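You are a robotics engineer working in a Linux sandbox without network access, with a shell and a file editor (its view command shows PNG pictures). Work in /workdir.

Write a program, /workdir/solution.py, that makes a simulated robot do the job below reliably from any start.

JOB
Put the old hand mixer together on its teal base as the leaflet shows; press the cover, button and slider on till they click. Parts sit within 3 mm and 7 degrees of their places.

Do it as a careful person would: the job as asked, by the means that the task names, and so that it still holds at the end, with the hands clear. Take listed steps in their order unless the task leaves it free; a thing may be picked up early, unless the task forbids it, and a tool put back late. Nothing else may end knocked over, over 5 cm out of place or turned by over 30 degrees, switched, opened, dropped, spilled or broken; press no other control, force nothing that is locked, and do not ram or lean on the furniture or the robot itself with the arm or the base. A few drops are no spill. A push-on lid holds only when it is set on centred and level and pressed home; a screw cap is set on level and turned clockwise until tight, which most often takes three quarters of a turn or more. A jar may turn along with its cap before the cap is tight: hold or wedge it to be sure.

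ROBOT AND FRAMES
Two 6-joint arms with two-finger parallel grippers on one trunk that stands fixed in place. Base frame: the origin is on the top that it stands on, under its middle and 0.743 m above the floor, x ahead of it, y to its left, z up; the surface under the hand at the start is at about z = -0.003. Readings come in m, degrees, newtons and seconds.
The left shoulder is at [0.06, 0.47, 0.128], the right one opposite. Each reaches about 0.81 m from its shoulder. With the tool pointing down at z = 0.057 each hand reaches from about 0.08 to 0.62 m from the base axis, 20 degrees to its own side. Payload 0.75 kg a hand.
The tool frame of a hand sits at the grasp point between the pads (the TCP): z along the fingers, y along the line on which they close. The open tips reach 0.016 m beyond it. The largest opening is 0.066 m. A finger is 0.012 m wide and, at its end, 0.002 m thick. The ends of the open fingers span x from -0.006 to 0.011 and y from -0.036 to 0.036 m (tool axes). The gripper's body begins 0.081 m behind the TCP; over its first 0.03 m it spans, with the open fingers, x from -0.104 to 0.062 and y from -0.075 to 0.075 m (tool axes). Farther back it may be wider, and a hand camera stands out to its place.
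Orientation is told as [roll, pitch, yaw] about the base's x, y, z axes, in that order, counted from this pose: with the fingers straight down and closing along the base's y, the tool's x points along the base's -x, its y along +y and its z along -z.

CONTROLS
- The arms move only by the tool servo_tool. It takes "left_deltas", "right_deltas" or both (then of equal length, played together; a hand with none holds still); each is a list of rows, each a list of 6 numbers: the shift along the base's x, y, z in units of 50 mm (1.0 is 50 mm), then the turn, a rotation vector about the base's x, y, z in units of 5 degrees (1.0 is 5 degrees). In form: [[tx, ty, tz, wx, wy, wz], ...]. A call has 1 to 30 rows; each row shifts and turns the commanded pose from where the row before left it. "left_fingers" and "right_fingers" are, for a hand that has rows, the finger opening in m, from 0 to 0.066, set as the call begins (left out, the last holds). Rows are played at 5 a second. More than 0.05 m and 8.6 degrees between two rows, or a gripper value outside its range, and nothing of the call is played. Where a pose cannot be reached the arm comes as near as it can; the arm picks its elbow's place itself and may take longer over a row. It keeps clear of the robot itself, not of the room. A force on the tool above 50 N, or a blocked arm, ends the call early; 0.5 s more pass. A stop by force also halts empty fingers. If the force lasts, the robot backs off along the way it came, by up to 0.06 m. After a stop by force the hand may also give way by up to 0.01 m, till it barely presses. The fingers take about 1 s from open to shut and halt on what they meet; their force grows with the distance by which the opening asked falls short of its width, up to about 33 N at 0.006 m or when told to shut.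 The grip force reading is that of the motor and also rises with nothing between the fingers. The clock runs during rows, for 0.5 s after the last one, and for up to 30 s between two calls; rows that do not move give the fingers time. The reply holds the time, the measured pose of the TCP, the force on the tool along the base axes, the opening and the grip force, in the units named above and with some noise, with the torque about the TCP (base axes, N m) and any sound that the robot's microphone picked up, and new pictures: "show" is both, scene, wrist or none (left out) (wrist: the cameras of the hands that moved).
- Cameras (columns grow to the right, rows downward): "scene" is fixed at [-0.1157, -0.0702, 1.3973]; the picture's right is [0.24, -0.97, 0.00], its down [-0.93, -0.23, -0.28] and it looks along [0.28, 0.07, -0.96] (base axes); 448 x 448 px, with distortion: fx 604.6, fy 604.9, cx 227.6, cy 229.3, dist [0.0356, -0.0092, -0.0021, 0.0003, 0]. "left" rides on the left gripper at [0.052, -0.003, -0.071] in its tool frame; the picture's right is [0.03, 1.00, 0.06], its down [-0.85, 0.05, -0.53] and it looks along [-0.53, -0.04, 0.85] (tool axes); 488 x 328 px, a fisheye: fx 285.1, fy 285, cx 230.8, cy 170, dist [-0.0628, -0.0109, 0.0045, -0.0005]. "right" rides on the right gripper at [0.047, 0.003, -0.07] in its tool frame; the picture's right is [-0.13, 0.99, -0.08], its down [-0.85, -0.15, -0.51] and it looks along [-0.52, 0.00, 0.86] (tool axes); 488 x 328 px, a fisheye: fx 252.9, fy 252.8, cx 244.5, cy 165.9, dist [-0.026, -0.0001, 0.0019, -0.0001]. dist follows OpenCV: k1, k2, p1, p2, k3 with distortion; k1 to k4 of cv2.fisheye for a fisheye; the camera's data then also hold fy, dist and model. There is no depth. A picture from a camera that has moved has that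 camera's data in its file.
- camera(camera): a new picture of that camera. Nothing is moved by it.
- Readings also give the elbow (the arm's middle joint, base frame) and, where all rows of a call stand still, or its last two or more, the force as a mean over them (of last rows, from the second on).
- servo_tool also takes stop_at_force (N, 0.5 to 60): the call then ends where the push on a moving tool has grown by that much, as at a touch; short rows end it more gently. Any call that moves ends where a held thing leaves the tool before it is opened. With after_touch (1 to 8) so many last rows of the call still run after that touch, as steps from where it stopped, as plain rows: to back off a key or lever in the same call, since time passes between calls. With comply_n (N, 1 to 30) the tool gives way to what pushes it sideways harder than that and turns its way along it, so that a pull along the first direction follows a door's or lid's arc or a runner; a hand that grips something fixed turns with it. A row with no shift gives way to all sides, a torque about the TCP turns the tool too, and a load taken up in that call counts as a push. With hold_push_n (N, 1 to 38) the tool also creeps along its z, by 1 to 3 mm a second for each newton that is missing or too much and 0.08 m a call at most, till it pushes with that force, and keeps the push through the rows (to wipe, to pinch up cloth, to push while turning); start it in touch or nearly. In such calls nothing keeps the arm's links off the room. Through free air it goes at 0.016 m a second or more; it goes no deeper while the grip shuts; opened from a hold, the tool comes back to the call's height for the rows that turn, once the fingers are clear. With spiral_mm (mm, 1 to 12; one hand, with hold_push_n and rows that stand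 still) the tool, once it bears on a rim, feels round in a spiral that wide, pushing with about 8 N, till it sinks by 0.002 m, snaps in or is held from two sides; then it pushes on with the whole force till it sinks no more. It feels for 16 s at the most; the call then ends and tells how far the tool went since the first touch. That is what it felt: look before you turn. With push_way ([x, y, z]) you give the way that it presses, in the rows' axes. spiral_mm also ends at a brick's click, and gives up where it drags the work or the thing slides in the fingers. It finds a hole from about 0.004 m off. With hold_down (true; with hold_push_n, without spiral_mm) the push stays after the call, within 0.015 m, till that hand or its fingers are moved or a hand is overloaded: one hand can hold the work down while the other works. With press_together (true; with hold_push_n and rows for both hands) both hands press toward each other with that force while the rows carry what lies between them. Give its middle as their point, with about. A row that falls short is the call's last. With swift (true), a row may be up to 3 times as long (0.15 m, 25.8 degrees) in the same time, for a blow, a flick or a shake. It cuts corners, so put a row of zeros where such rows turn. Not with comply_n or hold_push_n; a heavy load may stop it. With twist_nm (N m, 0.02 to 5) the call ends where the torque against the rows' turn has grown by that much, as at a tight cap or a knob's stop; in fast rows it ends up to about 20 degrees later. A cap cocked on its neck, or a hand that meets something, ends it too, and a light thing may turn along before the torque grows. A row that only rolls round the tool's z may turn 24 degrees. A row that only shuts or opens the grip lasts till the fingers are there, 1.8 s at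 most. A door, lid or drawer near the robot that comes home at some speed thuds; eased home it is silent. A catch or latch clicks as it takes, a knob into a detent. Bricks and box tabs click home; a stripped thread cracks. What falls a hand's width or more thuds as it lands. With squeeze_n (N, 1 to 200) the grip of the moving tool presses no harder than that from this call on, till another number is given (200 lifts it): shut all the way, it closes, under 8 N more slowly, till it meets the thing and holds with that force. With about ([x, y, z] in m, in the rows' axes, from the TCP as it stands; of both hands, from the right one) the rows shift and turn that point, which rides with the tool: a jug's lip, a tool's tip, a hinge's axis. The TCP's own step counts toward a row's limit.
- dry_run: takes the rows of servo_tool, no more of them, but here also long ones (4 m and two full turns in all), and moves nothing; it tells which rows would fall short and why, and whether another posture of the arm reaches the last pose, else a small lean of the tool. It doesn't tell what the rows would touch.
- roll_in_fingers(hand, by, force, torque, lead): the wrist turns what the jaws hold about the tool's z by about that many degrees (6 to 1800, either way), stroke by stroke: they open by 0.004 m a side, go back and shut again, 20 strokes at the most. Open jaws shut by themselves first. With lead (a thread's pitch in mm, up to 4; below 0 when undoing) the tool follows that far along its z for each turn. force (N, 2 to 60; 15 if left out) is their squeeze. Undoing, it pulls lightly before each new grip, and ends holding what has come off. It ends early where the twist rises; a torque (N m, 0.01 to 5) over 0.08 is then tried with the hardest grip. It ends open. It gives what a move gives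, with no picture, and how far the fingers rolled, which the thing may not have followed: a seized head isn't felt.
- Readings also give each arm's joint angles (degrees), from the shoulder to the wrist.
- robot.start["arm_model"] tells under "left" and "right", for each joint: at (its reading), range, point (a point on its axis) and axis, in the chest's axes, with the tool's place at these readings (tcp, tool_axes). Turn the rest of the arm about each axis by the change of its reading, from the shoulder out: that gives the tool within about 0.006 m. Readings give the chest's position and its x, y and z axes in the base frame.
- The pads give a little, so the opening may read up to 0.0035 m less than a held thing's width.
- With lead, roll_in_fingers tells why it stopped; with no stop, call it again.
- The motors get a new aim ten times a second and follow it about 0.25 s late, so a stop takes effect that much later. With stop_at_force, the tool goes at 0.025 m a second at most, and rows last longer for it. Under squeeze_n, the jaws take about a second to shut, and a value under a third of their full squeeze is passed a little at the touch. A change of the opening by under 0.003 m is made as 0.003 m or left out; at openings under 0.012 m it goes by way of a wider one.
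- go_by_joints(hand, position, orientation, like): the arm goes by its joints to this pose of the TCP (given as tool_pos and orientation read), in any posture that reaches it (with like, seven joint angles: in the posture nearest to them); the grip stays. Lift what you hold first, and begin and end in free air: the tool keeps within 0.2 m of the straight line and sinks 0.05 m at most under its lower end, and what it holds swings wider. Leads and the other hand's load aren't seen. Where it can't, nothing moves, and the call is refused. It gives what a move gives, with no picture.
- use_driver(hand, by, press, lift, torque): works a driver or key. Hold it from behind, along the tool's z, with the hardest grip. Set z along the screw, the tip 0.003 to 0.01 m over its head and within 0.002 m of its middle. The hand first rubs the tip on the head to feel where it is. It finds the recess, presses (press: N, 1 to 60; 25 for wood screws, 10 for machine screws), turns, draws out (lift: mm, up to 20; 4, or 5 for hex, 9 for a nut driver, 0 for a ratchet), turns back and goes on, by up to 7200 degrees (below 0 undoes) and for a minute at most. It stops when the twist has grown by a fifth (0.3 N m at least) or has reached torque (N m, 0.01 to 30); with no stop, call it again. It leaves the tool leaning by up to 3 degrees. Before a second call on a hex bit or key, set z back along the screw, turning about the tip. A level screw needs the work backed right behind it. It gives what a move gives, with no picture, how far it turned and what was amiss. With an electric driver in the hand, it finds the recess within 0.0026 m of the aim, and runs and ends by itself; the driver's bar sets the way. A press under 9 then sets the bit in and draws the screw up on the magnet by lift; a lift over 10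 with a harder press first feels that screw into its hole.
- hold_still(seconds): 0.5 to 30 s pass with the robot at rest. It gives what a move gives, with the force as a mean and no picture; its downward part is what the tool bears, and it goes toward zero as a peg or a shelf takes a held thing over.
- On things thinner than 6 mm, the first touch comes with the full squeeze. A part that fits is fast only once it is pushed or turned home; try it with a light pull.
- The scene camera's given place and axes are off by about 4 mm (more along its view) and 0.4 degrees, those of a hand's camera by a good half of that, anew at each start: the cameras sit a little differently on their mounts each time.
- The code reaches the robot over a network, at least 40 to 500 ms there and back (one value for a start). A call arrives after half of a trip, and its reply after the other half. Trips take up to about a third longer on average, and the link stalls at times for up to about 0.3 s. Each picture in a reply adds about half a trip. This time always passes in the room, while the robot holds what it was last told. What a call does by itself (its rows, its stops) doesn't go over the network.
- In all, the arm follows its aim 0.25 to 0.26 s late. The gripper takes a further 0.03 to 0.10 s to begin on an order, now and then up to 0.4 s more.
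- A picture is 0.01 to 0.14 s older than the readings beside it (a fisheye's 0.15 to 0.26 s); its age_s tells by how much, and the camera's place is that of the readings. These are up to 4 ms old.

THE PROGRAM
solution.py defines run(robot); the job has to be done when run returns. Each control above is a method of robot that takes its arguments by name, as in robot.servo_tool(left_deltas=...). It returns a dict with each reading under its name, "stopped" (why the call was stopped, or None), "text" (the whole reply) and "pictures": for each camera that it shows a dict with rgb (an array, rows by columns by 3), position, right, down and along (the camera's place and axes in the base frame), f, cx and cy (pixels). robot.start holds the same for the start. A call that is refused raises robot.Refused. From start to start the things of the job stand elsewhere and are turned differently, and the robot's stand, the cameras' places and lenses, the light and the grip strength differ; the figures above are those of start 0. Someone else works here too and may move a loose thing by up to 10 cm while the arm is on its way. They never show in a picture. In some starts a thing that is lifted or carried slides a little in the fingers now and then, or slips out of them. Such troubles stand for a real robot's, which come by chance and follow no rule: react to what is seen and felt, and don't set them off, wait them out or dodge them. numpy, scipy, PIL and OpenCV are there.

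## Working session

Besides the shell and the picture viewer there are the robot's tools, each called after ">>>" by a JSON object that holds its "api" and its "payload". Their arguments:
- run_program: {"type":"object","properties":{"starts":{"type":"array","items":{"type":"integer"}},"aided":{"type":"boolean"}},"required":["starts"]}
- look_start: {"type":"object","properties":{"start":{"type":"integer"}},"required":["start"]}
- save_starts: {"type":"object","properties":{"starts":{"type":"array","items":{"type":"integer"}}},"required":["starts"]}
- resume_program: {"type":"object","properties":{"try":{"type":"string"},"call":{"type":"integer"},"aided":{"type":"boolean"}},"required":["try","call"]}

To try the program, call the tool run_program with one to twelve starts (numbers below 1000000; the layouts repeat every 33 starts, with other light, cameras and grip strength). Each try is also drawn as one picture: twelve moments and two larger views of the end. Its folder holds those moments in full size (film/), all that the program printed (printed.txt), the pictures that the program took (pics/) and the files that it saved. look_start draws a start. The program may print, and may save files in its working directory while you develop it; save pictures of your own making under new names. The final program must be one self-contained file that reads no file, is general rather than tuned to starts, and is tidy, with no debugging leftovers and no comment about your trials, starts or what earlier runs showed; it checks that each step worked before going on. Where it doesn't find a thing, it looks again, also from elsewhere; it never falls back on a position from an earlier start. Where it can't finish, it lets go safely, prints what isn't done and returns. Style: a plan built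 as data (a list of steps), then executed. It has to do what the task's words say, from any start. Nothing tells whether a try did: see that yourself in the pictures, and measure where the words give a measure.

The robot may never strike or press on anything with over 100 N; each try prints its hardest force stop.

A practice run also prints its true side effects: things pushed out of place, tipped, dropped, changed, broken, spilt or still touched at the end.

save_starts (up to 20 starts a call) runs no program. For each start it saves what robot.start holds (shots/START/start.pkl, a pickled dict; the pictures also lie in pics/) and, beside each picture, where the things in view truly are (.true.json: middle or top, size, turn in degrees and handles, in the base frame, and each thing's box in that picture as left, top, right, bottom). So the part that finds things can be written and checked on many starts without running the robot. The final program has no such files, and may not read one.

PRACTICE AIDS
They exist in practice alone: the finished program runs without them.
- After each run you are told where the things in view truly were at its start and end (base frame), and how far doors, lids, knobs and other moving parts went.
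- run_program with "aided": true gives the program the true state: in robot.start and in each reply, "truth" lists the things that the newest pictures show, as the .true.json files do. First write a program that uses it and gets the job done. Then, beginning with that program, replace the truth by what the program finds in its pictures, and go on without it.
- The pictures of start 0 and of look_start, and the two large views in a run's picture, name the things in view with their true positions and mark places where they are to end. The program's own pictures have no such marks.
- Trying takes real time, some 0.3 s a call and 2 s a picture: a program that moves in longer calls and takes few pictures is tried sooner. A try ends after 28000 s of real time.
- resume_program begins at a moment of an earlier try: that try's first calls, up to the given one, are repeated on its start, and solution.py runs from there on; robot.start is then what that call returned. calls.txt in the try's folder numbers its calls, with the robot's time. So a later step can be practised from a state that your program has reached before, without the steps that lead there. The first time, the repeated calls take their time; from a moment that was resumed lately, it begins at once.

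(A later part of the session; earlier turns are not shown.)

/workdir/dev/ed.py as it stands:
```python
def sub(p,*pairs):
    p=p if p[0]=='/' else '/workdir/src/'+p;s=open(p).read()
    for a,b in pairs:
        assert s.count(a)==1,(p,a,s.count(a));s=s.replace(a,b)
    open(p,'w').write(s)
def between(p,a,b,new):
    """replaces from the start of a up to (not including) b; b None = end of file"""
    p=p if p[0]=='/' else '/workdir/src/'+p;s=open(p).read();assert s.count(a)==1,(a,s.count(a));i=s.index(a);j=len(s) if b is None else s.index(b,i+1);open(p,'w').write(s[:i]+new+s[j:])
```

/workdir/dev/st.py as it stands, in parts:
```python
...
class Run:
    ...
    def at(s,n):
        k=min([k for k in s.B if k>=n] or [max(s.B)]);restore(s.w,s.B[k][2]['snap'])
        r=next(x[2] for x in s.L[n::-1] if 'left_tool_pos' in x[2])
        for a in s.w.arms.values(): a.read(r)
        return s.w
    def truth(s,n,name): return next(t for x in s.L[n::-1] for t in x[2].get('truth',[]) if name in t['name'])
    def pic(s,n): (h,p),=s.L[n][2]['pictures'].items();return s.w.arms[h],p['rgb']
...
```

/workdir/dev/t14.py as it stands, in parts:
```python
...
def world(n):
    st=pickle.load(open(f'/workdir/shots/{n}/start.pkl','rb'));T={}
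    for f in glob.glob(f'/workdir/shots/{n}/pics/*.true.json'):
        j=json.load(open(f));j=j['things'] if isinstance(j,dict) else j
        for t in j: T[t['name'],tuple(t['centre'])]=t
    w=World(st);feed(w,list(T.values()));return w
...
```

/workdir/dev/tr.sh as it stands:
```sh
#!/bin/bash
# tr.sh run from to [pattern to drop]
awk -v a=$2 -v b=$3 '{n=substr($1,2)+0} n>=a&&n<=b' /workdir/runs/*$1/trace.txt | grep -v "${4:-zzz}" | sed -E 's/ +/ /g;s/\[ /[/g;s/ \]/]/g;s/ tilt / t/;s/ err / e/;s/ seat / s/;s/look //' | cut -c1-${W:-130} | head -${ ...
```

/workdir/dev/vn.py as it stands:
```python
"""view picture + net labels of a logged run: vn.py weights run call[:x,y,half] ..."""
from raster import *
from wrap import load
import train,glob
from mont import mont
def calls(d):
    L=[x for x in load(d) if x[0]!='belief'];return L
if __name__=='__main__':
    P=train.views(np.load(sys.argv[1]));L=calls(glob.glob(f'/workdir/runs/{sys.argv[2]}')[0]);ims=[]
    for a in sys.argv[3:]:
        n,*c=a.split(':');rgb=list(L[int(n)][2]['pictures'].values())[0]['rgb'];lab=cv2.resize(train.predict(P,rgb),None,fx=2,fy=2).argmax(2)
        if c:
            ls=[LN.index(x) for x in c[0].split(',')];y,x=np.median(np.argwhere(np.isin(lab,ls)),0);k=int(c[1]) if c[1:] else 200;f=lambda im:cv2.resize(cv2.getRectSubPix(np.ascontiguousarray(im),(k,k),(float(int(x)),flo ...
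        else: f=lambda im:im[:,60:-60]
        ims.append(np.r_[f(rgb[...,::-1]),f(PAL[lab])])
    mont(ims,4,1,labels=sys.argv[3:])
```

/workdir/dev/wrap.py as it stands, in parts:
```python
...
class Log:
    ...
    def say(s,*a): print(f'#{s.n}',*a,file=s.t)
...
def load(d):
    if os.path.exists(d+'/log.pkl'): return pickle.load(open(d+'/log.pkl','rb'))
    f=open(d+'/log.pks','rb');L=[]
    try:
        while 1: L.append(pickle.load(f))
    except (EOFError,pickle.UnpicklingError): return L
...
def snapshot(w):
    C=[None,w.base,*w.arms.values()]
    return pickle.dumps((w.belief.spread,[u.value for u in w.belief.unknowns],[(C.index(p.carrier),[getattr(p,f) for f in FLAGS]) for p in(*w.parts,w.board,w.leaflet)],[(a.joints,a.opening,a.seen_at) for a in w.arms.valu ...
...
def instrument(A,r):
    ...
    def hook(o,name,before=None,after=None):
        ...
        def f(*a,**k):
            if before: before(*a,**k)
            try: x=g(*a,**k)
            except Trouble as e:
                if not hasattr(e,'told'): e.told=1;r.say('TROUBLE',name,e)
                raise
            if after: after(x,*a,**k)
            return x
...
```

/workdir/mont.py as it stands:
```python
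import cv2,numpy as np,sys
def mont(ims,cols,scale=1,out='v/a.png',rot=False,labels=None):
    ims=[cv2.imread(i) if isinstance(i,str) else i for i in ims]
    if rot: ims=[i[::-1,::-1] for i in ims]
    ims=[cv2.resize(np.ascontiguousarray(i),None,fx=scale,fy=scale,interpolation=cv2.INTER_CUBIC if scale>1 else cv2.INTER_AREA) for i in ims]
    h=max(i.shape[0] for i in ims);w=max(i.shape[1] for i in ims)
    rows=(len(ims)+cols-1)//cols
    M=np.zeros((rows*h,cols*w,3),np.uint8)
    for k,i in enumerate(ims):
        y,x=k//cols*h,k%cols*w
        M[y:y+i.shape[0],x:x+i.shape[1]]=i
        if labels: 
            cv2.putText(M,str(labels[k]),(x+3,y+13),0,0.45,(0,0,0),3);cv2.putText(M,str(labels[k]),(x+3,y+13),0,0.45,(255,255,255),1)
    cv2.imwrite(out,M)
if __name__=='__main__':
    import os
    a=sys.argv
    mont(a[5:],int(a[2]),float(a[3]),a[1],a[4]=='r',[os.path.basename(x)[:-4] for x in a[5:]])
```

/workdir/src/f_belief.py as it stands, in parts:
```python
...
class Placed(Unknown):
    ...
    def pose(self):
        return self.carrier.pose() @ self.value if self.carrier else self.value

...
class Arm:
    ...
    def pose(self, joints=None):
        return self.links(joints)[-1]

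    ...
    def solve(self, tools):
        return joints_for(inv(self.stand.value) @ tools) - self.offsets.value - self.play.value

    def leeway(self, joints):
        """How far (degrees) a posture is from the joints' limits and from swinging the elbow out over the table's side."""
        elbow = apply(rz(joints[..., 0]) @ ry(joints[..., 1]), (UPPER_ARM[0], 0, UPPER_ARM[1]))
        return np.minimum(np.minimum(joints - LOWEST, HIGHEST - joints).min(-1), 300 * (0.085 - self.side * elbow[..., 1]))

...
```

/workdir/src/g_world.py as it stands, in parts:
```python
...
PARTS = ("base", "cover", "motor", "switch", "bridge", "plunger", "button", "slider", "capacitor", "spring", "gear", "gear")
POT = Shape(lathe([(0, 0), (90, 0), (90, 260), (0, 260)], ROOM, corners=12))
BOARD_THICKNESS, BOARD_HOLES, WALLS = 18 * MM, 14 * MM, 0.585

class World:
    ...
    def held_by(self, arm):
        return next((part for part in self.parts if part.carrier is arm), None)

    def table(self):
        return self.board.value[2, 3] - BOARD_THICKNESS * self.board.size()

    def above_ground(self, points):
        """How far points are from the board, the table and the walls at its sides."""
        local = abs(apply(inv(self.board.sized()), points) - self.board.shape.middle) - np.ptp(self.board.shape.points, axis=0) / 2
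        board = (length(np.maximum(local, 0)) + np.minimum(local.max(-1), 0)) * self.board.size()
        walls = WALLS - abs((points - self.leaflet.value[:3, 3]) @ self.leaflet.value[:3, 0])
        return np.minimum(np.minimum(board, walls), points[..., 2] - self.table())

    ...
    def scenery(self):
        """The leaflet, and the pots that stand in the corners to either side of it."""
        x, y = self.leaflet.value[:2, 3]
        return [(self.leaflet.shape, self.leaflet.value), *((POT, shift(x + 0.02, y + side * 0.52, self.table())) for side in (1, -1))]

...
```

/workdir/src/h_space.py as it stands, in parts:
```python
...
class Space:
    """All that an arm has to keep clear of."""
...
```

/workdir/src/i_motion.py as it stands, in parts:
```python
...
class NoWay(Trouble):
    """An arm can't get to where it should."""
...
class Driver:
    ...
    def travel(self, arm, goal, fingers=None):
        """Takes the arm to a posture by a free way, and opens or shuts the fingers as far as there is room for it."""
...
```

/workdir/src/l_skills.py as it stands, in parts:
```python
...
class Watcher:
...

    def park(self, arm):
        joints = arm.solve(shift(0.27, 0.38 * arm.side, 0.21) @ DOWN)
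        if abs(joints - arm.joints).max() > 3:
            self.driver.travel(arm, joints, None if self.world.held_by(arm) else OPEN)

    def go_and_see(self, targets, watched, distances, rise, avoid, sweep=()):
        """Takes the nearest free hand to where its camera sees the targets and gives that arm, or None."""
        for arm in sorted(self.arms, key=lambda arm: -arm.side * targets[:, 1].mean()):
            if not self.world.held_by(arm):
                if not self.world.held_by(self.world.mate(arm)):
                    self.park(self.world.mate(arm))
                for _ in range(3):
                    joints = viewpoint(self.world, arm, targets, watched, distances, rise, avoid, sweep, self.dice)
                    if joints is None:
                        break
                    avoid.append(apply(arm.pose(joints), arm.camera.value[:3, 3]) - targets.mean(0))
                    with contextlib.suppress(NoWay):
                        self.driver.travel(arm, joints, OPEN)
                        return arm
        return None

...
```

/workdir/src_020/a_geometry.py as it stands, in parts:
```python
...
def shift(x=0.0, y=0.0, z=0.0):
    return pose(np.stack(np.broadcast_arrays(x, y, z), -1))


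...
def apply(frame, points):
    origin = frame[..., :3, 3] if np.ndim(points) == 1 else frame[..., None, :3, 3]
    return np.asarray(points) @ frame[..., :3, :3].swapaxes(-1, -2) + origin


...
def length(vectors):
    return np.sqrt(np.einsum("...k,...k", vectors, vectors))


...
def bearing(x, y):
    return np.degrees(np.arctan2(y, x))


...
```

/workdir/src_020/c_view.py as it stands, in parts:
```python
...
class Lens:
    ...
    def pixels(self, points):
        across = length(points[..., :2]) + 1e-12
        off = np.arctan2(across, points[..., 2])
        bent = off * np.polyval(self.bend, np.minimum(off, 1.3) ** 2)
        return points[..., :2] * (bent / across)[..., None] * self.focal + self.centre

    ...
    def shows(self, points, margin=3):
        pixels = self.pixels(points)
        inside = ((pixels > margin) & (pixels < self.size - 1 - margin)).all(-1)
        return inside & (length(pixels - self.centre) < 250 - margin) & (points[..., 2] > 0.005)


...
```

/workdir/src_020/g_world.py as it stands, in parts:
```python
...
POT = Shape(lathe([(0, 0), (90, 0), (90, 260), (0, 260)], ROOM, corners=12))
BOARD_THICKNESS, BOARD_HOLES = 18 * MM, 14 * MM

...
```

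>>> {"api": "run_program", "payload": {"starts": [200,201,207,222,225,227], "aided": true}}

```text
start 200: the program ran to its end; ended at 71 s after 49 calls; force stops 0; side effects: none; picture: runs/021_start200/film.png
truly, at the start (base frame, m): mixer base middle [0.166, 0.066, 0.025], turned 90.0 degrees; mixer motor middle [0.383, 0.102, 0.028], turned -61.0 degrees; capacitor middle [0.273, -0.157, 0.028], turned -23.0 degrees; switch block middle [0.268, 0.297, 0.053], turned 147.0 degrees; gear spindle middle [0.375, 0.435, 0.013], turned -168.0 degrees; gear spindle middle [0.187, 0.238, 0.017], turned -108.0 degrees; gear bridge middle [0.161, -0.18, 0.026], turned -63.0 degrees; eject spring middle [0.17, -0.096, 0.017], turned 144.0 degrees; eject plunger middle [0.372, 0.348, 0.029], turned 107.0 degrees; mixer cover middle [0.386, -0.338, 0.039], turned 115.0 degrees; eject button middle [0.443, -0.19, 0.017], turned 114.0 degrees; speed slider middle [0.123, 0.295, 0.017], turned -101.0 degrees; pine work board middle [0.285, -0.02, 0.001], turned -83.0 degrees; mixer leaflet middle [0.598, 0.097, 0.125], turned -83.0 degrees; pot of basil middle [0.655, -0.427, 0.117], turned 115.0 degrees
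truly, at the end (base frame, m): mixer base middle [0.166, 0.066, 0.025], turned 90.0 degrees; mixer motor middle [0.383, 0.102, 0.028], turned -61.0 degrees; capacitor middle [0.273, -0.157, 0.028], turned -23.0 degrees; switch block middle [0.268, 0.297, 0.053], turned 147.0 degrees; gear spindle middle [0.375, 0.435, 0.013], turned -168.0 degrees; gear spindle middle [0.187, 0.238, 0.017], turned -108.0 degrees; gear bridge middle [0.161, -0.18, 0.026], turned -63.0 degrees; eject spring middle [0.17, -0.096, 0.017], turned 144.0 degrees; eject plunger middle [0.372, 0.348, 0.029], turned 107.0 degrees; mixer cover middle [0.386, -0.338, 0.039], turned 115.0 degrees; eject button middle [0.443, -0.19, 0.017], turned 114.0 degrees; speed slider middle [0.123, 0.295, 0.017], turned -101.0 degrees; lid middle [0.58, 0.535, 0.126], turned -59.0 degrees; canister middle [0.58, 0.535, 0.055], turned -59.0 degrees
place base: the right arm has no free way
place base: the right arm has no free way
place base: the right arm has no free way
place base: the right arm has no free way
place base: the right arm has no free way
place base: the right arm has no free way
left 15 calls 49 cpu 12

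start 201: the program ran to its end; ended at 1274 s after 618 calls; force stops 0; side effects: none; picture: runs/021_start201/film.png
truly, at the start (base frame, m): mixer base middle [0.331, -0.004, 0.025], turned 13.0 degrees; mixer motor middle [0.386, 0.189, 0.027], turned 161.0 degrees; capacitor middle [0.312, -0.268, 0.027], turned -76.0 degrees; switch block middle [0.289, 0.287, 0.052], turned 98.0 degrees; gear spindle middle [0.228, 0.141, 0.017], turned 137.0 degrees; gear spindle middle [0.221, 0.202, 0.017], turned 94.0 degrees; gear bridge middle [0.202, -0.252, 0.025], turned 138.0 degrees; eject spring middle [0.368, -0.273, 0.017], turned -35.0 degrees; eject plunger middle [0.199, 0.297, 0.028], turned 54.0 degrees; mixer cover middle [0.37, -0.164, 0.038], turned -170.0 degrees; eject button middle [0.266, -0.383, 0.017], turned 118.0 degrees; speed slider middle [0.128, 0.168, 0.0], turned 89.0 degrees; pine work board middle [0.308, -0.045, 0.002], turned -84.0 degrees; mixer leaflet middle [0.604, 0.043, 0.126], turned -82.0 degrees
truly, at the end (base frame, m): mixer base middle [0.273, -0.002, 0.025], turned 19.0 degrees; mixer cover middle [0.273, -0.002, 0.084], turned 19.0 degrees; eject button middle [0.22, -0.02, 0.097], turned -69.0 degrees; speed slider middle [0.244, 0.008, 0.094], turned 19.0 degrees; lid middle [0.56, 0.526, 0.132], turned -28.0 degrees; canister middle [0.56, 0.526, 0.059], turned -28.0 degrees; pine work board middle [0.308, -0.045, 0.002], turned -84.0 degrees; pot of basil middle [0.656, -0.505, 0.118], turned 114.0 degrees
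left 0 calls 618 cpu 101

start 207: the program ran to its end; ended at 224 s after 131 calls; force stops 0; side effects: none; picture: runs/021_start207/film.png
truly, at the start (base frame, m): mixer base middle [0.319, -0.045, 0.024], turned 167.0 degrees; mixer motor middle [0.359, 0.241, 0.027], turned -14.0 degrees; capacitor middle [0.232, -0.214, 0.026], turned 172.0 degrees; switch block middle [0.33, 0.294, 0.052], turned -117.0 degrees; gear spindle middle [0.227, 0.154, 0.015], turned 138.0 degrees; gear spindle middle [0.405, 0.397, 0.011], turned 132.0 degrees; gear bridge middle [0.276, -0.342, 0.024], turned -133.0 degrees; eject spring middle [0.345, -0.411, 0.015], turned -35.0 degrees; eject plunger middle [0.211, -0.162, 0.027], turned 15.0 degrees; mixer cover middle [0.38, -0.284, 0.061], turned 85.0 degrees; eject button middle [0.188, -0.184, 0.016], turned 71.0 degrees; speed slider middle [0.198, 0.082, 0.015], turned 56.0 degrees; pine work board middle [0.308, -0.045, -0.001], turned -85.0 degrees; mixer leaflet middle [0.586, 0.074, 0.123], turned -88.0 degrees; pot of basil middle [0.672, -0.457, 0.115], turned 116.0 degrees
truly, at the end (base frame, m): mixer base middle [0.256, -0.02, 0.024], turned -146.0 degrees; mixer motor middle [0.359, 0.241, 0.027], turned -14.0 degrees; capacitor middle [0.266, 0.013, 0.03], turned 89.0 degrees; switch block middle [0.289, -0.022, 0.056], turned -146.0 degrees; gear spindle middle [0.227, 0.154, 0.015], turned 138.0 degrees; gear spindle middle [0.405, 0.397, 0.011], turned 132.0 degrees; gear bridge middle [0.276, -0.342, 0.024], turned -133.0 degrees; eject plunger middle [0.211, -0.162, 0.027], turned 15.0 degrees; mixer cover middle [0.38, -0.284, 0.061], turned 85.0 degrees; eject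 button middle [0.188, -0.184, 0.016], turned 71.0 degrees; speed slider middle [0.198, 0.082, 0.015], turned 56.0 degrees; pine work board middle [0.308, -0.045, -0.001], turned -85.0 degrees; mixer leaflet middle [0.586, 0.074, 0.123], turned -88.0 degrees; lid middle [0.575, 0.574, 0.124], turned -79.0 degrees; canister middle [0.575, 0.574, 0.054], turned -79.0 degrees
fit gear: the right arm has no free way
fit gear: the right arm has no free way
fit gear: the right arm has no free way
fit gear: the right arm has no free way
fit gear: the right arm has no free way
fit gear: the right arm has no free way
left 12 calls 131 cpu 35

start 222: the program ran to its end; ended at 1366 s after 632 calls; force stops 0; side effects: none; picture: runs/021_start222/film.png
truly, at the start (base frame, m): mixer base middle [0.292, 0.011, 0.022], turned 12.0 degrees; mixer motor middle [0.387, 0.17, 0.024], turned -24.0 degrees; capacitor middle [0.273, -0.133, 0.024], turned -106.0 degrees; switch block middle [0.297, 0.307, 0.048], turned 175.0 degrees; gear spindle middle [0.226, 0.164, 0.014], turned 38.0 degrees; gear spindle middle [0.331, 0.404, 0.01], turned -168.0 degrees; gear bridge middle [0.215, -0.178, 0.022], turned 114.0 degrees; eject spring middle [0.345, -0.399, -0.004], turned 179.0 degrees; eject plunger middle [0.162, 0.022, 0.025], turned 56.0 degrees; mixer cover middle [0.434, -0.274, 0.035], turned 70.0 degrees; eject button middle [0.293, -0.437, -0.003], turned -17.0 degrees; speed slider middle [0.201, 0.218, 0.014], turned 92.0 degrees; pine work board middle [0.309, -0.02, -0.001], turned -83.0 degrees; mixer leaflet middle [0.634, 0.011, 0.123], turned -91.0 degrees
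truly, at the end (base frame, m): mixer base middle [0.294, 0.01, 0.022], turned 12.0 degrees; mixer motor middle [0.291, 0.009, 0.028], turned 12.0 degrees; capacitor middle [0.274, -0.014, 0.028], turned -7.0 degrees; switch block middle [0.266, 0.024, 0.052], turned -168.0 degrees; gear spindle middle [0.243, -0.017, 0.031], turned 174.0 degrees; gear spindle middle [0.236, 0.015, 0.031], turned -148.0 degrees; gear bridge middle [0.239, -0.001, 0.055], turned 12.0 degrees; eject spring middle [0.345, -0.399, -0.004], turned 179.0 degrees; eject plunger middle [0.162, 0.022, 0.025], turned 56.0 degrees; mixer cover middle [0.434, -0.266, 0.035], turned 64.0 degrees; eject button middle [0.293, -0.437, -0.003], turned -17.0 degrees; speed slider middle [0.201, 0.218, 0.014], turned 92.0 degrees; pine work board middle [0.309, -0.02, -0.001], turned -83.0 degrees; pot of basil middle [0.647, -0.472, 0.115], turned 109.0 degrees
fit spring: there is no way to get hold of the spring
fit spring: the spring can't be made out
fit spring: there is no way to get hold of the spring
fit spring: there is no way to get hold of the spring
fit spring: there is no way to get hold of the spring
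fit spring: the spring can't be made out
left 8 calls 632 cpu 101

start 225: the program ran to its end; ended at 1011 s after 591 calls; force stops 0; side effects: none; picture: runs/021_start225/film.png
truly, at the start (base frame, m): mixer base middle [0.281, 0.054, 0.022], turned 74.0 degrees; mixer motor middle [0.444, 0.246, 0.025], turned -73.0 degrees; capacitor middle [0.235, 0.353, 0.025], turned -160.0 degrees; switch block middle [0.395, 0.317, 0.049], turned -64.0 degrees; gear spindle middle [0.157, 0.179, 0.011], turned 148.0 degrees; gear spindle middle [0.167, 0.289, 0.011], turned -107.0 degrees; gear bridge middle [0.184, -0.036, 0.006], turned 178.0 degrees; eject spring middle [0.211, 0.045, 0.014], turned -148.0 degrees; eject plunger middle [0.418, -0.18, 0.026], turned 64.0 degrees; mixer cover middle [0.388, -0.375, 0.025], turned 170.0 degrees; eject button middle [0.213, -0.305, 0.015], turned 52.0 degrees; speed slider middle [0.265, 0.165, 0.014], turned -58.0 degrees; pine work board middle [0.346, 0.004, -0.001], turned -90.0 degrees; mixer leaflet middle [0.615, 0.003, 0.124], turned -91.0 degrees
truly, at the end (base frame, m): mixer base middle [0.304, -0.009, 0.022], turned 33.0 degrees; mixer cover middle [0.304, -0.009, 0.081], turned 33.0 degrees; eject button middle [0.256, -0.039, 0.095], turned -86.0 degrees; speed slider middle [0.272, -0.005, 0.091], turned -148.0 degrees; pot of basil middle [0.61, -0.489, 0.116], turned 109.0 degrees; pine work board middle [0.346, 0.004, -0.001], turned -90.0 degrees
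left 0 calls 591 cpu 79

start 227: the program ran to its end; ended at 2099 s after 860 calls; force stops 0; side effects: none; picture: runs/021_start227/film.png
truly, at the start (base frame, m): mixer base middle [0.333, -0.035, 0.03], turned -95.0 degrees; mixer motor middle [0.464, -0.044, 0.033], turned -112.0 degrees; capacitor middle [0.31, -0.17, 0.032], turned -169.0 degrees; switch block middle [0.426, 0.306, 0.056], turned -112.0 degrees; gear spindle middle [0.455, 0.369, 0.018], turned -105.0 degrees; gear spindle middle [0.217, 0.086, 0.018], turned 49.0 degrees; gear bridge middle [0.22, -0.109, 0.03], turned 113.0 degrees; eject spring middle [0.217, 0.014, 0.005], turned 88.0 degrees; eject plunger middle [0.39, 0.221, 0.033], turned 170.0 degrees; mixer cover middle [0.461, -0.292, 0.043], turned 172.0 degrees; eject button middle [0.307, -0.295, 0.023], turned -74.0 degrees; speed slider middle [0.393, 0.363, 0.006], turned 177.0 degrees; pine work board middle [0.368, -0.019, 0.007], turned -95.0 degrees; mixer leaflet middle [0.647, -0.045, 0.132], turned -95.0 degrees
truly, at the end (base frame, m): mixer base middle [0.337, -0.006, 0.03], turned -12.0 degrees; mixer motor middle [0.333, -0.006, 0.036], turned -12.0 degrees; capacitor middle [0.309, -0.02, 0.036], turned 153.0 degrees; switch block middle [0.317, 0.018, 0.06], turned -12.0 degrees; gear spindle middle [0.286, 0.022, 0.039], turned 31.0 degrees; gear spindle middle [0.279, -0.01, 0.039], turned 63.0 degrees; gear bridge middle [0.283, 0.006, 0.063], turned 168.0 degrees; eject spring middle [0.217, 0.014, 0.005], turned 88.0 degrees; eject plunger middle [0.39, 0.221, 0.033], turned 170.0 degrees; mixer cover middle [0.461, -0.292, 0.043], turned 172.0 degrees; eject button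 middle [0.307, -0.295, 0.023], turned -74.0 degrees; speed slider middle [0.393, 0.363, 0.006], turned 177.0 degrees; pot of basil middle [0.601, -0.535, 0.124], turned 105.0 degrees; lid middle [0.671, 0.48, 0.134], turned -113.0 degrees; pine work board middle [0.368, -0.019, 0.007], turned -95.0 degrees; canister middle [0.671, 0.48, 0.063], turned -113.0 degrees
fit motor: the motor has slipped out of the fingers
fit spring: the spring can't be made out
fit spring: there is no way to get hold of the spring
fit spring: the spring can't be made out
fit spring: the spring can't be made out
fit spring: there is no way to get hold of the spring
fit spring: the spring can't be made out
left 8 calls 860 cpu 110
```

View /workdir/runs/021_start201/film.png

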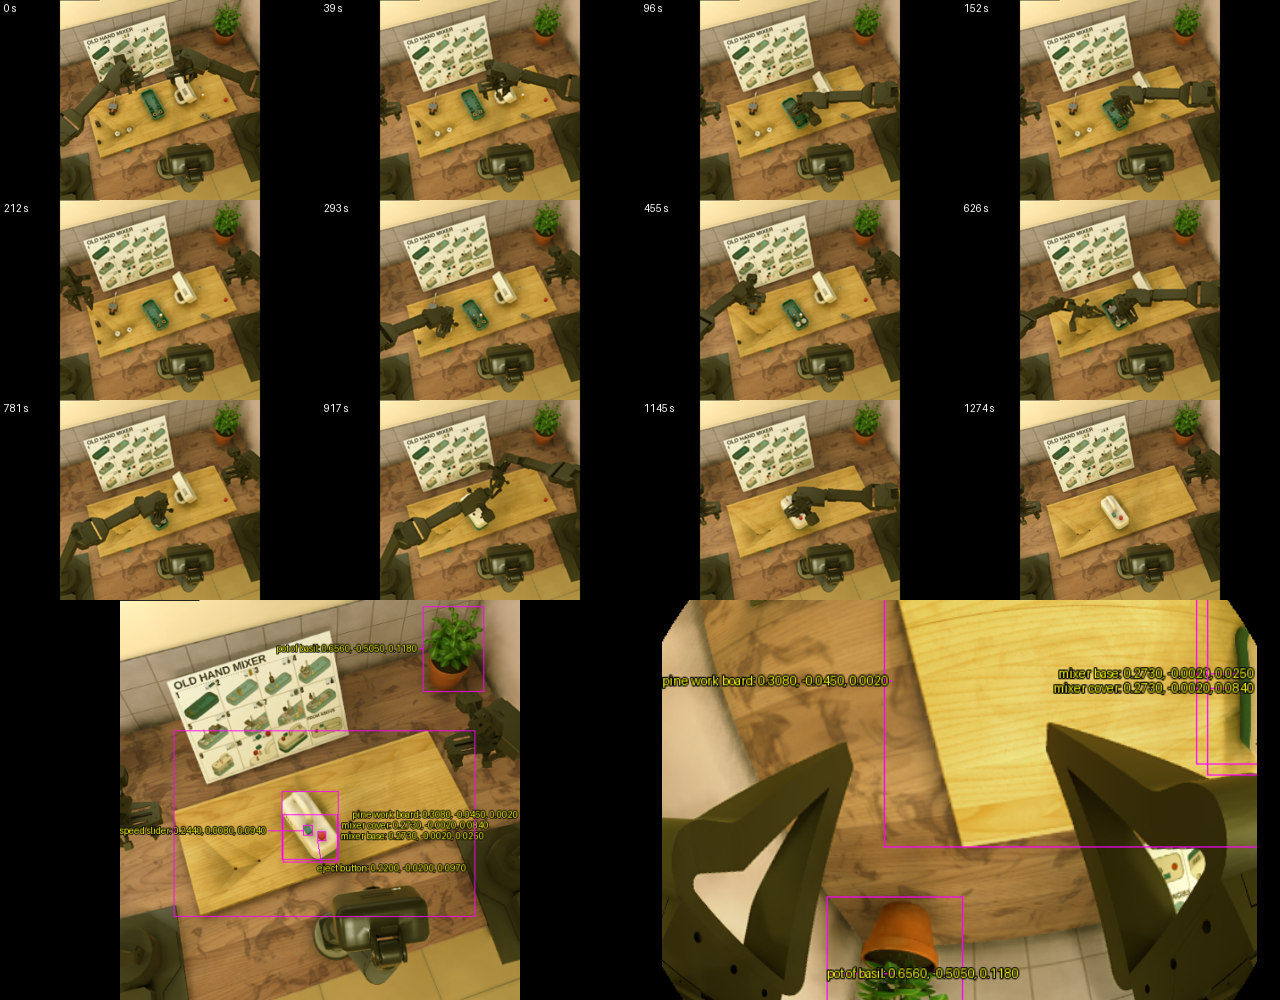

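```bash
cd /workdir/dev; cp -r ../src ../src_021; grep -h "==" ../runs/021_start201/trace.txt | sed 's/ cpu.*//;s/== //' | tr '\n' ';'; echo;  W=100 H=75 ./tr.sh 021_start201 455 620 'settle\|take\|open\|inspect'
```

```text
#0 survey table;#30 place base;#59 fit capacitor;#98 fit switch;#131 fit gear;#170 fit gear;#233 fit motor;#302 fit bridge;#341 fit spring;#384 fit plunger;#421 fit cover;#502 press cover;#517 fit button;#554 press button;#568 fit slider;#602 press slider;
#455 let_go
#460 l - - cove t86/85 e[-1. 0.4 0.8] y2
#460 lower
#463 l 147/0.65 - cove t1/1 e[0.5 0.4 1.4] y-0 s[-1.3 1. 43.3] 1.5
#466 r - b116/0.85 cove t0/1 e[0.8 1. 0.9] y-1 s[-0.5 -0.2 23.8] 0.4
#468 r - b107/0.73 cove t0/1 e[0.8 1.1 0.7] y-1 s[-0.5 -0.1 23.6] 0.4 MISS1:bridge MISS1:gear
#471 r 225/0.65 b104/0.61 cove t1/1 e[0.9 0.1 0.7] y-0 s[-0.3 -1.4 23.7] 0.6
#475 r 129/0.56 b72/0.76 cove t1/1 e[0.5 0.1 0.3] y-0 s[-0.6 -1.2 23.2] 0.7
#479 glide lag [0.4 -0.9 2.8]
#480 l 149/0.60 - cove t0/1 e[0.5 0.1 0.7] y-0 s[1.2 -0.7 17.6] 0.6
#481 r 133/0.49 b70/0.67 cove t0/1 e[0.1 -0.2 0.5] y-0 s[0.7 -0.8 17.4] 0.5
#490 glide lag [-1.2 1.3 -0.3]
#491 glide lag [0.1 0.4 -0.7]
#492 l 145/0.59 - cove t0/1 e[0.4 -0.4 1.1] y-0 s[0.4 0.2 8.] 0.4
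#493 r 147/0.72 b39/0.56 cove t0/1 e[-0.1 -0.3 0.5] y-0 s[-0.1 0.6 7.4] 0.4
#494 glide lag [-0.1 -0.2 1.4]
#495 glide lag [-0.1 -0.2 0.7]
#496 l 145/0.56 - cove t1/0 e[-0.5 -0.1 0.8] y0 s[-1.1 0.2 1.7] 0.6
#497 r 146/0.64 b24/0.81 cove t1/0 e[-0.4 -1. 0.9] y0 s[-1. 0.1 1.8] 0.7
#497 let_go
#501 l 140/0.58 - cove t1/0 e[0.1 0.6 0.7] y0 s[-0.1 -0.4 1.6] 1.1
#502 r 137/0.67 b24/0.81 cove t1/0 e[-0. 0.6 1.] y0 s[-0.1 -0.3 1.9] 0.9
#502 == press cover cpu 91
#506 l 213/0.62 b0/0.00 cove t1/0 e[1.5 -0.5 0.7] y0
#512 glide lag [0.6 -1.2 1.3]
#513 > heard: snap
#513 push [0.1 -0.4 -1.] [0.7, 0.0, 11.0]
#514 push [-0. -0.5 -0.9] [1.0, -2.1, 2.7]
#514 pressed 46 True
#517 l 201/0.76 b0/0.00 cove t1/0 e[0.9 -0.4 0.5] y-0
#517 == fit button cpu 92
#520 r 68/0.70 - butt t0/0 e[-0.1 -0.8 -0.4]
#522 r 74/0.68 - butt t0/0 e[-0. -0.8 -0.4]
#525 r 90/0.81 - butt t0/0 e[0. -0.8 -0.4]
#529 r 91/0.70 b16/0.90 butt t2/0 e[-0. 0.2 -2.1]
#529 lower
#532 r 90/0.50 b0/0.00 butt t1/1 e[-1.7 0.2 -1.4] s[0.3 -0.2 30.9] 0.5
#536 l 27/0.70 b40/0.92 butt t4/1 e[-0.2 0.7 1.1] s[2.1 1.9 20.5] 3.2
#539 l 23/0.70 - butt t3/1 e[-1.2 0.1 0.4] s[1.6 1.6 19.7] 2.6
#541 l 28/0.84 b12/0.84 butt t2/1 e[0.4 0.7 0.7] s[3.3 1.6 20.1] 1.9
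#543 l 22/0.94 b28/0.86 butt t2/1 e[-0.4 0.2 0.7] s[2.5 1.5 20.1] 2.2
#546 glide lag [0.3 1. 0.3]
#547 glide lag [1.1 1.3 0.7]
#548 r - b0/0.00 butt t1/1 e[-0.1 -0.4 1.] s[1.4 0.9 1.3] 0.3
#549 l 22/0.79 b28/0.88 butt t0/1 e[-0.2 -0.5 1.2] s[1.2 0.8 1.5] 0.3
#549 let_go
#553 l 45/0.76 b28/0.87 butt t0/0 e[-0.1 -0.2 0.2] s[0.2 0.3 1.5] 0.5
#554 r 77/0.54 b0/0.00 butt t1/0 e[-0.3 0.4 0.3] s[0.2 1.1 1.6] 0.5
#554 == press button cpu 96
#558 r 79/0.60 b0/0.00 butt t0/0 e[-0.2 0.4 0.1]
#562 glide lag [0.3 0.4 2.]
#563 push [-0.3 -1.3 -0.3] [0.1, 0.7, 7.9]
#564 > heard: snap
#564 push [-0.8 -0.9 -1.7] [1.2, 2.7, 19.8]
#565 push [-0.9 -1.7 -0.5] [-1.7, -3.7, -1.6]
#565 pressed 46 True
#568 r 65/0.70 b17/0.67 butt t0/0 e[-0.3 -0.6 0.6]
#568 == fit slider cpu 97
#571 l 63/0.83 b18/0.80 slid t0/0 e[1.4 0.2 0.7] y-2
#573 l 67/0.76 b9/0.60 slid t7/0 e[-0.7 1. 1.5] y-2
#576 l 76/0.77 b13/0.95 slid t7/0 e[-1.4 0.6 1.8] y-1
#583 l 69/0.80 b26/0.92 slid t3/0 e[1.9 -0.2 0.5] y-1
#583 lower
#585 l 67/0.74 - slid t1/4 e[0.4 -1.8 -0.1] y-1 s[-0.3 0.3 29.5] 0.7
#588 r - b15/0.87 slid t1/3 e[0.6 -2.4 0.4] y-1 s[-0.3 -0.5 16.] 0.4
#591 r 54/0.60 b16/0.78 slid t0/3 e[0.4 -1.2 1.1] y-1 s[-0.1 0.8 16.7] 0.4
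#594 glide lag [-0.7 -0.2 -1.]
#595 glide lag [-0.1 -0.9 1.6]
#596 l 73/0.50 b16/0.77 slid t1/3 e[0.1 -1.6 0.5] y-1 s[-1.2 -1.6 1.2] 0.5
#597 r 42/0.71 b17/0.68 slid t1/3 e[0.1 -1.1 0.7] y-1 s[-0.9 -1.1 1.4] 0.3
#597 let_go
#601 l 63/0.74 b21/0.70 slid t1/0 e[0.2 -1.6 0.1] y1 s[-0.7 -0.7 0.8] 1.2
#602 r 51/0.86 b17/0.70 slid t1/0 e[-0. -0.8 0.7] y1 s[-0.7 0.1 1.4] 1.0
#602 == press slider cpu 100
#605 l 73/0.69 b0/0.00 slid t0/0 e[0. -0.5 0.5] y1
```

```bash
cd /workdir/dev; W=100 ./tr.sh 021_start200 29 37 | head -12; W=100 ./tr.sh 021_start207 114 121 | head -8; cat > /tmp/w.py <<'E'
import sys;sys.path.insert(0,'/workdir/dev')
from st import *
for n,c in(('021_start200',49),('021_start207',131)):
    R=Run(n);w=R.at(c);a=w.arms['right'];S=Space(w,a);goal=a.solve(shift(0.27,-0.38,0.21)@DOWN)
    print(a.joints,a.pose()[:3,3]/MM,S.gap(np.array([a.joints,goal]))/MM,a.leeway(goal),w.leaflet.value[:3,3]/MM,bearing(*w.leaflet.value[:2,0]))
E
python3 /tmp/w.py
```

```text
#31 == place base cpu 7
#31 inspect base [169.3 67.6 25.]
#31 TROUBLE inspect the right arm has no free way
#31 free_hands
#34 == place base cpu 8
#34 inspect base [169.3 67.6 25.]
#34 TROUBLE inspect the right arm has no free way
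#34 free_hands
#37 == place base cpu 9
#37 inspect base [169.3 67.6 25.]
#37 TROUBLE inspect the right arm has no free way
#37 free_hands
#115 l 109/0.71 b204/0.89 swit t1/0 e[0.1 -0.1 0.5] y1 s[-0.7 -0.3 -0.] 0.8 MISS2:plunger
#116 r 107/0.64 b103/0.70 swit t1/0 e[0.3 -0. 0.6] y1 s[-0.8 -0.2 0.] 0.9
#116 == fit gear cpu 20
#116 inspect gear [231.3 156.8 12.9]
#116 TROUBLE inspect the right arm has no free way
#116 free_hands
#119 == fit gear cpu 22
#119 inspect gear [231.3 156.8 12.9]Traceback (most recent call last):
  File "/tmp/w.py", line 4, in <module>
    R=Run(n);w=R.at(c);a=w.arms['right'];S=Space(w,a);goal=a.solve(shift(0.27,-0.38,0.21)@DOWN)
               ~~~~^^^
  File "/workdir/dev/st.py", line 9, in at
    k=min([k for k in s.B if k>=n] or [max(s.B)]);restore(s.w,s.B[k][2]['snap'])
                                       ~~~^^^^^
ValueError: max() iterable argument is empty
```

```bash
cd /workdir/dev; sed -i "s/(('021_start200',49),('021_start207',131))/(('021_start207',131),)/" /tmp/w.py; python3 /tmp/w.py; grep -h scale ../runs/021*/trace.txt | tr -s ' '
```

```text
[  41.2   15.9  123.5   82.6   47.7 -158.2] [311.5 -99.8  74.9] [ 13.4 -55.6] 15.589469026899366 [585.9  98.  -12. ] -85.90312857600854
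#28 scale 0.988 boar[ 1.1 2.2 -0.7] leaf base[ 3.3 1.6 -0. ]
#30 scale 0.944 boar[ 6.6 1. -2.9] leaf base[ 5. 0.8 -2.9]
#28 scale 0.999 boar[ 6.4 1.9 -0.1] leaf base[ 8.9 0.3 -0.8]
#44 scale 0.936 boar[ 3.2 -1.7 -0.2] leaf base[ 1.9 -0.8 -0.4]
#31 scale 0.936 boar[-0.2 -1. -3. ] leaf[ 2.4 5.7 -4.7] base[-1.9 -1.2 -3.5]
#47 scale 0.918 boar[ 3. 0.5 -2.1] leaf[ 4.6 -0. -2.7] base[-0.1 -1. -2.5]
```

```bash
cd /workdir/dev; cat > /tmp/w.py <<'E'
import sys;sys.path.insert(0,'/workdir/dev')
from st import *
ims=[]
for n in('020_start134','020_start144','020_start145','021_start201','021_start207','021_start222','021_start225','021_start227'):
    R=Run(n);t=R.truth(60,'board');B=pose(t['centre'])@rz(t['yaw']+90)@shift(z=-.009);l=R.truth(60,'leaflet')
    g=np.stack(np.meshgrid(np.linspace(.75,-.75,600),np.linspace(.45,-.15,240))[::-1]+(np.zeros((240,600)),),-1);P=apply(B,g.reshape(-1,3));out=np.zeros((len(P),3));best=np.full(len(P),9.)
    for k in [k for k,x in enumerate(R.L) if x[1].get('call')=='camera'][:200:2]:
        w=R.at(k);a,rgb=R.pic(k);s=apply(inv(a.camera.pose()),P);px=a.lens.pixels(s).astype(int);ok=a.lens.shows(s)&(px[:,1]<125)&(length(s)<best)&(a.camera.pose()[2,3]>.15);out[ok]=rgb[px[ok,1],px[ok,0],::-1];best[ok]=length(s)[ok]
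    im=out.reshape(240,600,3).astype(np.uint8);y=apply(inv(B),np.array(l['centre']))[1]
    for v,c in((y+.585,(0,0,255)),(y-.585,(0,0,255)),(.6,(255,0,0)),(-.6,(255,0,0))): cv2.line(im,(int(300-v*400),170),(int(300-v*400),240),c,1)
    ims.append(im)
mont(ims,2,1)
E
python3 /tmp/w.py
```

```text
(no output)
```

View /workdir/v/a.png

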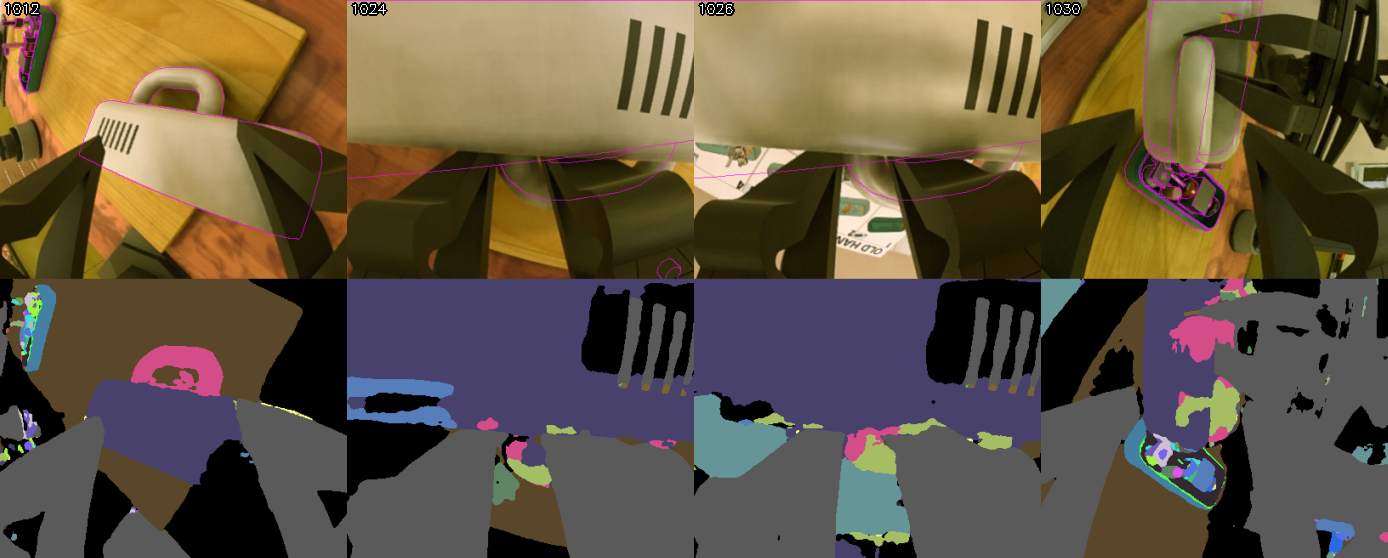

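```bash
cd /workdir; grep -n "a.png" mont.py | cut -c1-150; sed -i "s#'v/a.png'#'/workdir/v/a.png'#" mont.py; python3 /tmp/w.py; ls -la v/a.png
```

```text
2:def mont(ims,cols,scale=1,out='v/a.png',rot=False,labels=None):
-rw-r--r-- 1 agent agent 1437501 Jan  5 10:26 v/a.png
```

View /workdir/v/a.png

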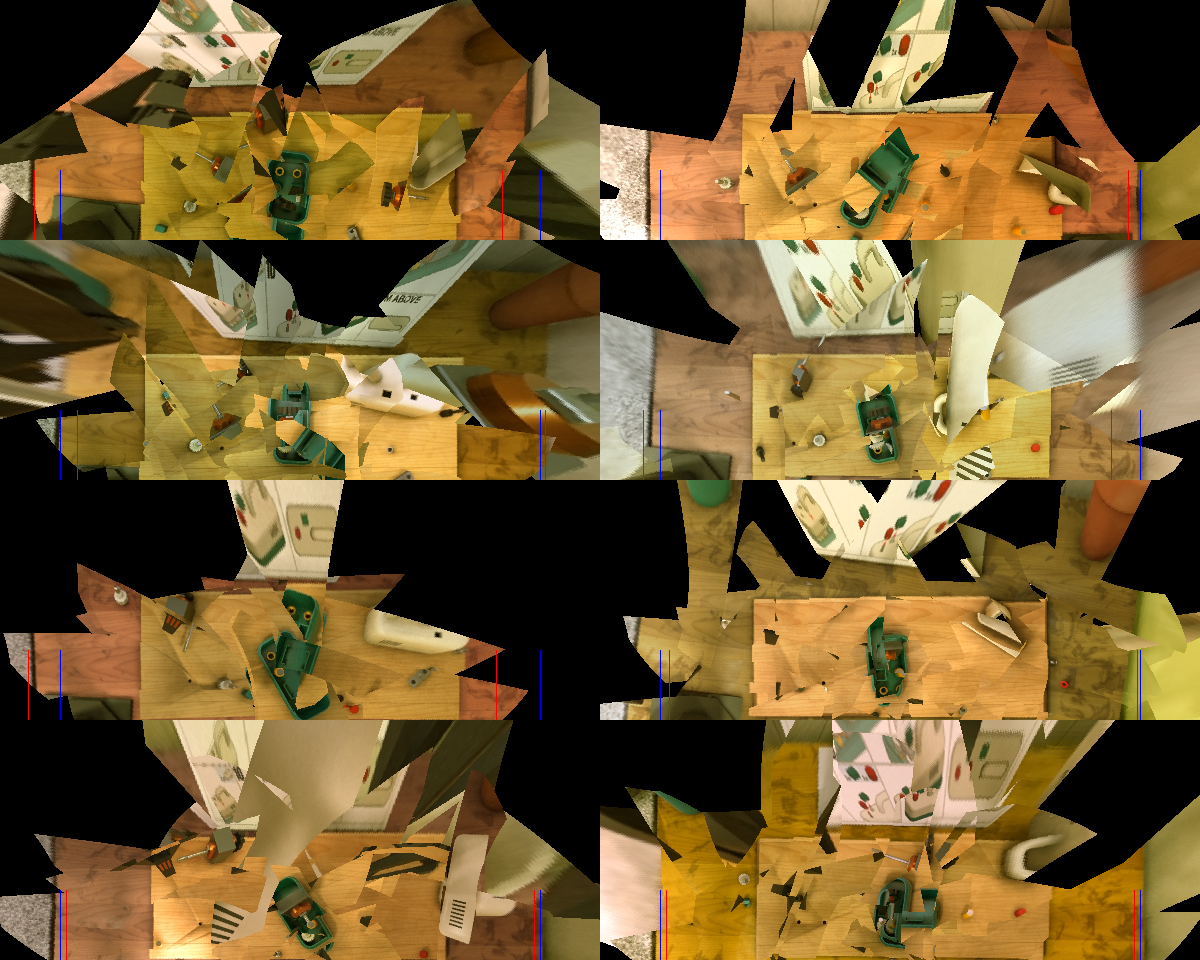

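```bash
cd /workdir; cat > /tmp/w.py <<'E'
import glob,json,numpy as np
np.set_printoptions(linewidth=200,suppress=True)
R=[];C=[];far=[]
for s in range(33):
    T=[]
    for f in glob.glob(f'shots/{s}/pics/*.true.json'):
        j=json.load(open(f));T+=j if isinstance(j,list) else j.get('things',[])
    g=lambda n:next((t for t in T if n in t['name']),None)
    b,p,c,l=g('board'),g('basil'),g('canister'),g('leaflet');a=np.radians(b['yaw']+90);M=np.array([[np.cos(a),np.sin(a)],[-np.sin(a),np.cos(a)]]);loc=lambda t:M@(np.array(t['centre'][:2])-(.3,0))
    far.append(min(loc(t)[1] for t in T if t is not p and 'basil' not in t['name']))
    if p: R.append([*loc(p),*loc(b),*loc(l),a/10])
    if c: C.append([*loc(c),*loc(b),*c['size']])
for r in (np.array(R)*1000).astype(int).T: print(r)
print(p['size']);print((np.array(C)*1000).astype(int).T);print(np.sort(far)[:6].round(3))
E
python3 /tmp/w.py | tr -s ' '
```

```text
[368 398 309 400 263 323 326 286]
[-432 -445 -519 -466 -483 -521 -566 -510]
[-12 22 30 32 -7 -7 53 6]
[-20 -37 -27 8 -10 -37 -70 -20]
[300 342 299 325 287 335 326 332]
[ 51 56 -1 68 9 62 -74 -29]
[ 0 -3 6 -10 0 -3 -6 12]Traceback (most recent call last):
  File "/tmp/w.py", line 14, in <module>
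    print(p['size']);print((np.array(C)*1000).astype(int).T);print(np.sort(far)[:6].round(3))
          ~^^^^^^^^
TypeError: 'NoneType' object is not subscriptable
```

```bash
cd /workdir/dev; cat > /tmp/e4.py <<'E'
import sys;sys.path.insert(0,'/workdir/dev')
from ed import *
sub('g_world.py',
('''the table and the walls at its sides."""''','''the table and the wall, which lies well to the right of board and robot."""'''),
('''        walls = WALLS - abs((points - self.leaflet.value[:3, 3]) @ self.leaflet.value[:3, 0])
        return np.minimum(np.minimum(board, walls), points[..., 2] - self.table())''',
'''        right = self.board.value[:3, 0]
        wall = max(self.board.value[:3, 3] @ right + 0.565, (0.15, -0.575, 0) @ right) - points @ right
        return np.minimum(np.minimum(board, wall), points[..., 2] - self.table())'''),
('BOARD_THICKNESS, BOARD_HOLES, WALLS = 18 * MM, 14 * MM, 0.585','BOARD_THICKNESS, BOARD_HOLES = 18 * MM, 14 * MM'),
('[(0, 0), (90, 0), (90, 260), (0, 260)], ROOM, corners=12','[(165, 0), (165, 260), (0, 260)], ROOM, corners=16'),
('''        x, y = self.leaflet.value[:2, 3]
        return [(self.leaflet.shape, self.leaflet.value), *((POT, shift(x + 0.02, y + side * 0.52, self.table())) for side in (1, -1))]''',
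'''        return [(self.leaflet.shape, self.leaflet.value), *((POT, self.board.value @ shift(x, 0.36)) for x in (-0.5, 0.5))]'''),
('''and the pots that stand in the corners to either side of it''','''and the corners to either side of it, in which pots stand'''))
between('l_skills.py','    def park(self','    def go_and_see','''    def park(self, arm):
        """Takes a hand up and to its own side, out of the other one's way."""
        for x, y, z in ((0.27, 0.38, 0.21), (0.31, 0.34, 0.22), (0.25, 0.3, 0.22)):
            joints = arm.solve(shift(x, y * arm.side, z) @ DOWN)
            with contextlib.suppress(NoWay):
                if abs(joints - arm.joints).max() > 3:
                    self.driver.travel(arm, joints, None if self.world.held_by(arm) else OPEN)
                return
        raise NoWay(f"the {arm.hand} arm can't get out of the way")

''')
sub('/workdir/dev/wrap.py',("if not hasattr(e,'told'): e.told=1;r.say('TROUBLE',name,e)","if not hasattr(e,'told'): e.told=1;r.say('TROUBLE',name,e);open(f'trouble{r.n}.snap','wb').write(snapshot(w))"))
E
python3 /tmp/e4.py; for s in 222 227; do n=$(grep -m1 "== fit spring" ../runs/021_start$s/trace.txt | cut -d' ' -f1 | tr -d '#'); W=90 H=16 ./tr.sh 021_start$s $n 2000; done
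```

```text
#259 r 193/0.76 b132/0.83 brid t2/0 e[0.5 -0.5 0.8] y1 s[0.1 0.2 0.4] 2.0
#259 == fit spring cpu 33
#259 inspect spring [348.9 -400.4 -4.]
#263 r 39/0.56 b40/0.77 spri t90/90 e[-7.5 8.9 -19.1]
#265 r - - spri t90/90 e[-7.6 9. -19.2] MISS1:spring
#268 r - - spri t90/90 e[-7.5 9.1 -19.2]
#270 r - - spri t90/90 e[-7.6 9.1 -19.2] MISS2:spring
#272 r - - spri t90/90 e[-7.6 9.1 -19.2] MISS1:base
#274 r - - spri t90/90 e[-7.7 9. -19.1]
#276 r - - spri t90/90 e[-7.7 9. -19.1]
#278 r - - spri t90/90 e[-7.5 9. -19.1]
#280 r - - spri t90/90 e[-7.4 9. -19.1]
#282 r - - spri t90/90 e[-7.2 9. -19.2]
#284 r - - spri t90/90 e[-7.3 9. -19.1]
#286 r - - spri t90/90 e[-7.3 9. -19.1]
#288 r - - spri t90/90 e[-7.5 8.9 -19.1]
#342 r 137/0.73 b208/0.80 brid t0/0 e[0.6 0.4 -0.3] y-1 s[0.5 0.1 0.] 0.5
#342 == fit spring cpu 55
#342 inspect spring [205. 35.4 -43.7]
#345 l - b87/0.69 spri t90/90 e[-11.9 22.4 -46.6] MISS1:spring
#347 l - b49/0.91 spri t90/90 e[-11.9 22.4 -46.6] MISS2:spring
#349 l - b110/0.87 spri t90/90 e[-11.8 22.4 -46.6]
#351 l - b91/0.77 spri t90/90 e[-11.8 22.5 -46.6]
#353 l - b89/0.84 spri t90/90 e[-11.8 22.5 -46.6]
#355 l - b53/0.85 spri t90/90 e[-11.8 22.5 -46.6]
#357 l - b27/0.61 spri t90/90 e[-11.8 22.4 -46.6]
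#359 l - b9/0.93 spri t90/90 e[-11.8 22.4 -46.6]
#362 l - b41/0.92 spri t90/90 e[-11.8 22.4 -46.6]
#364 l - b66/0.74 spri t90/90 e[-11.8 22.4 -46.6]
#366 l - b64/0.85 spri t90/90 e[-11.8 22.4 -46.6]
#370 r - - spri t90/90 e[-11.8 22.4 -46.6]
#373 l - b88/0.84 spri t90/90 e[-11.8 22.4 -46.6]
```

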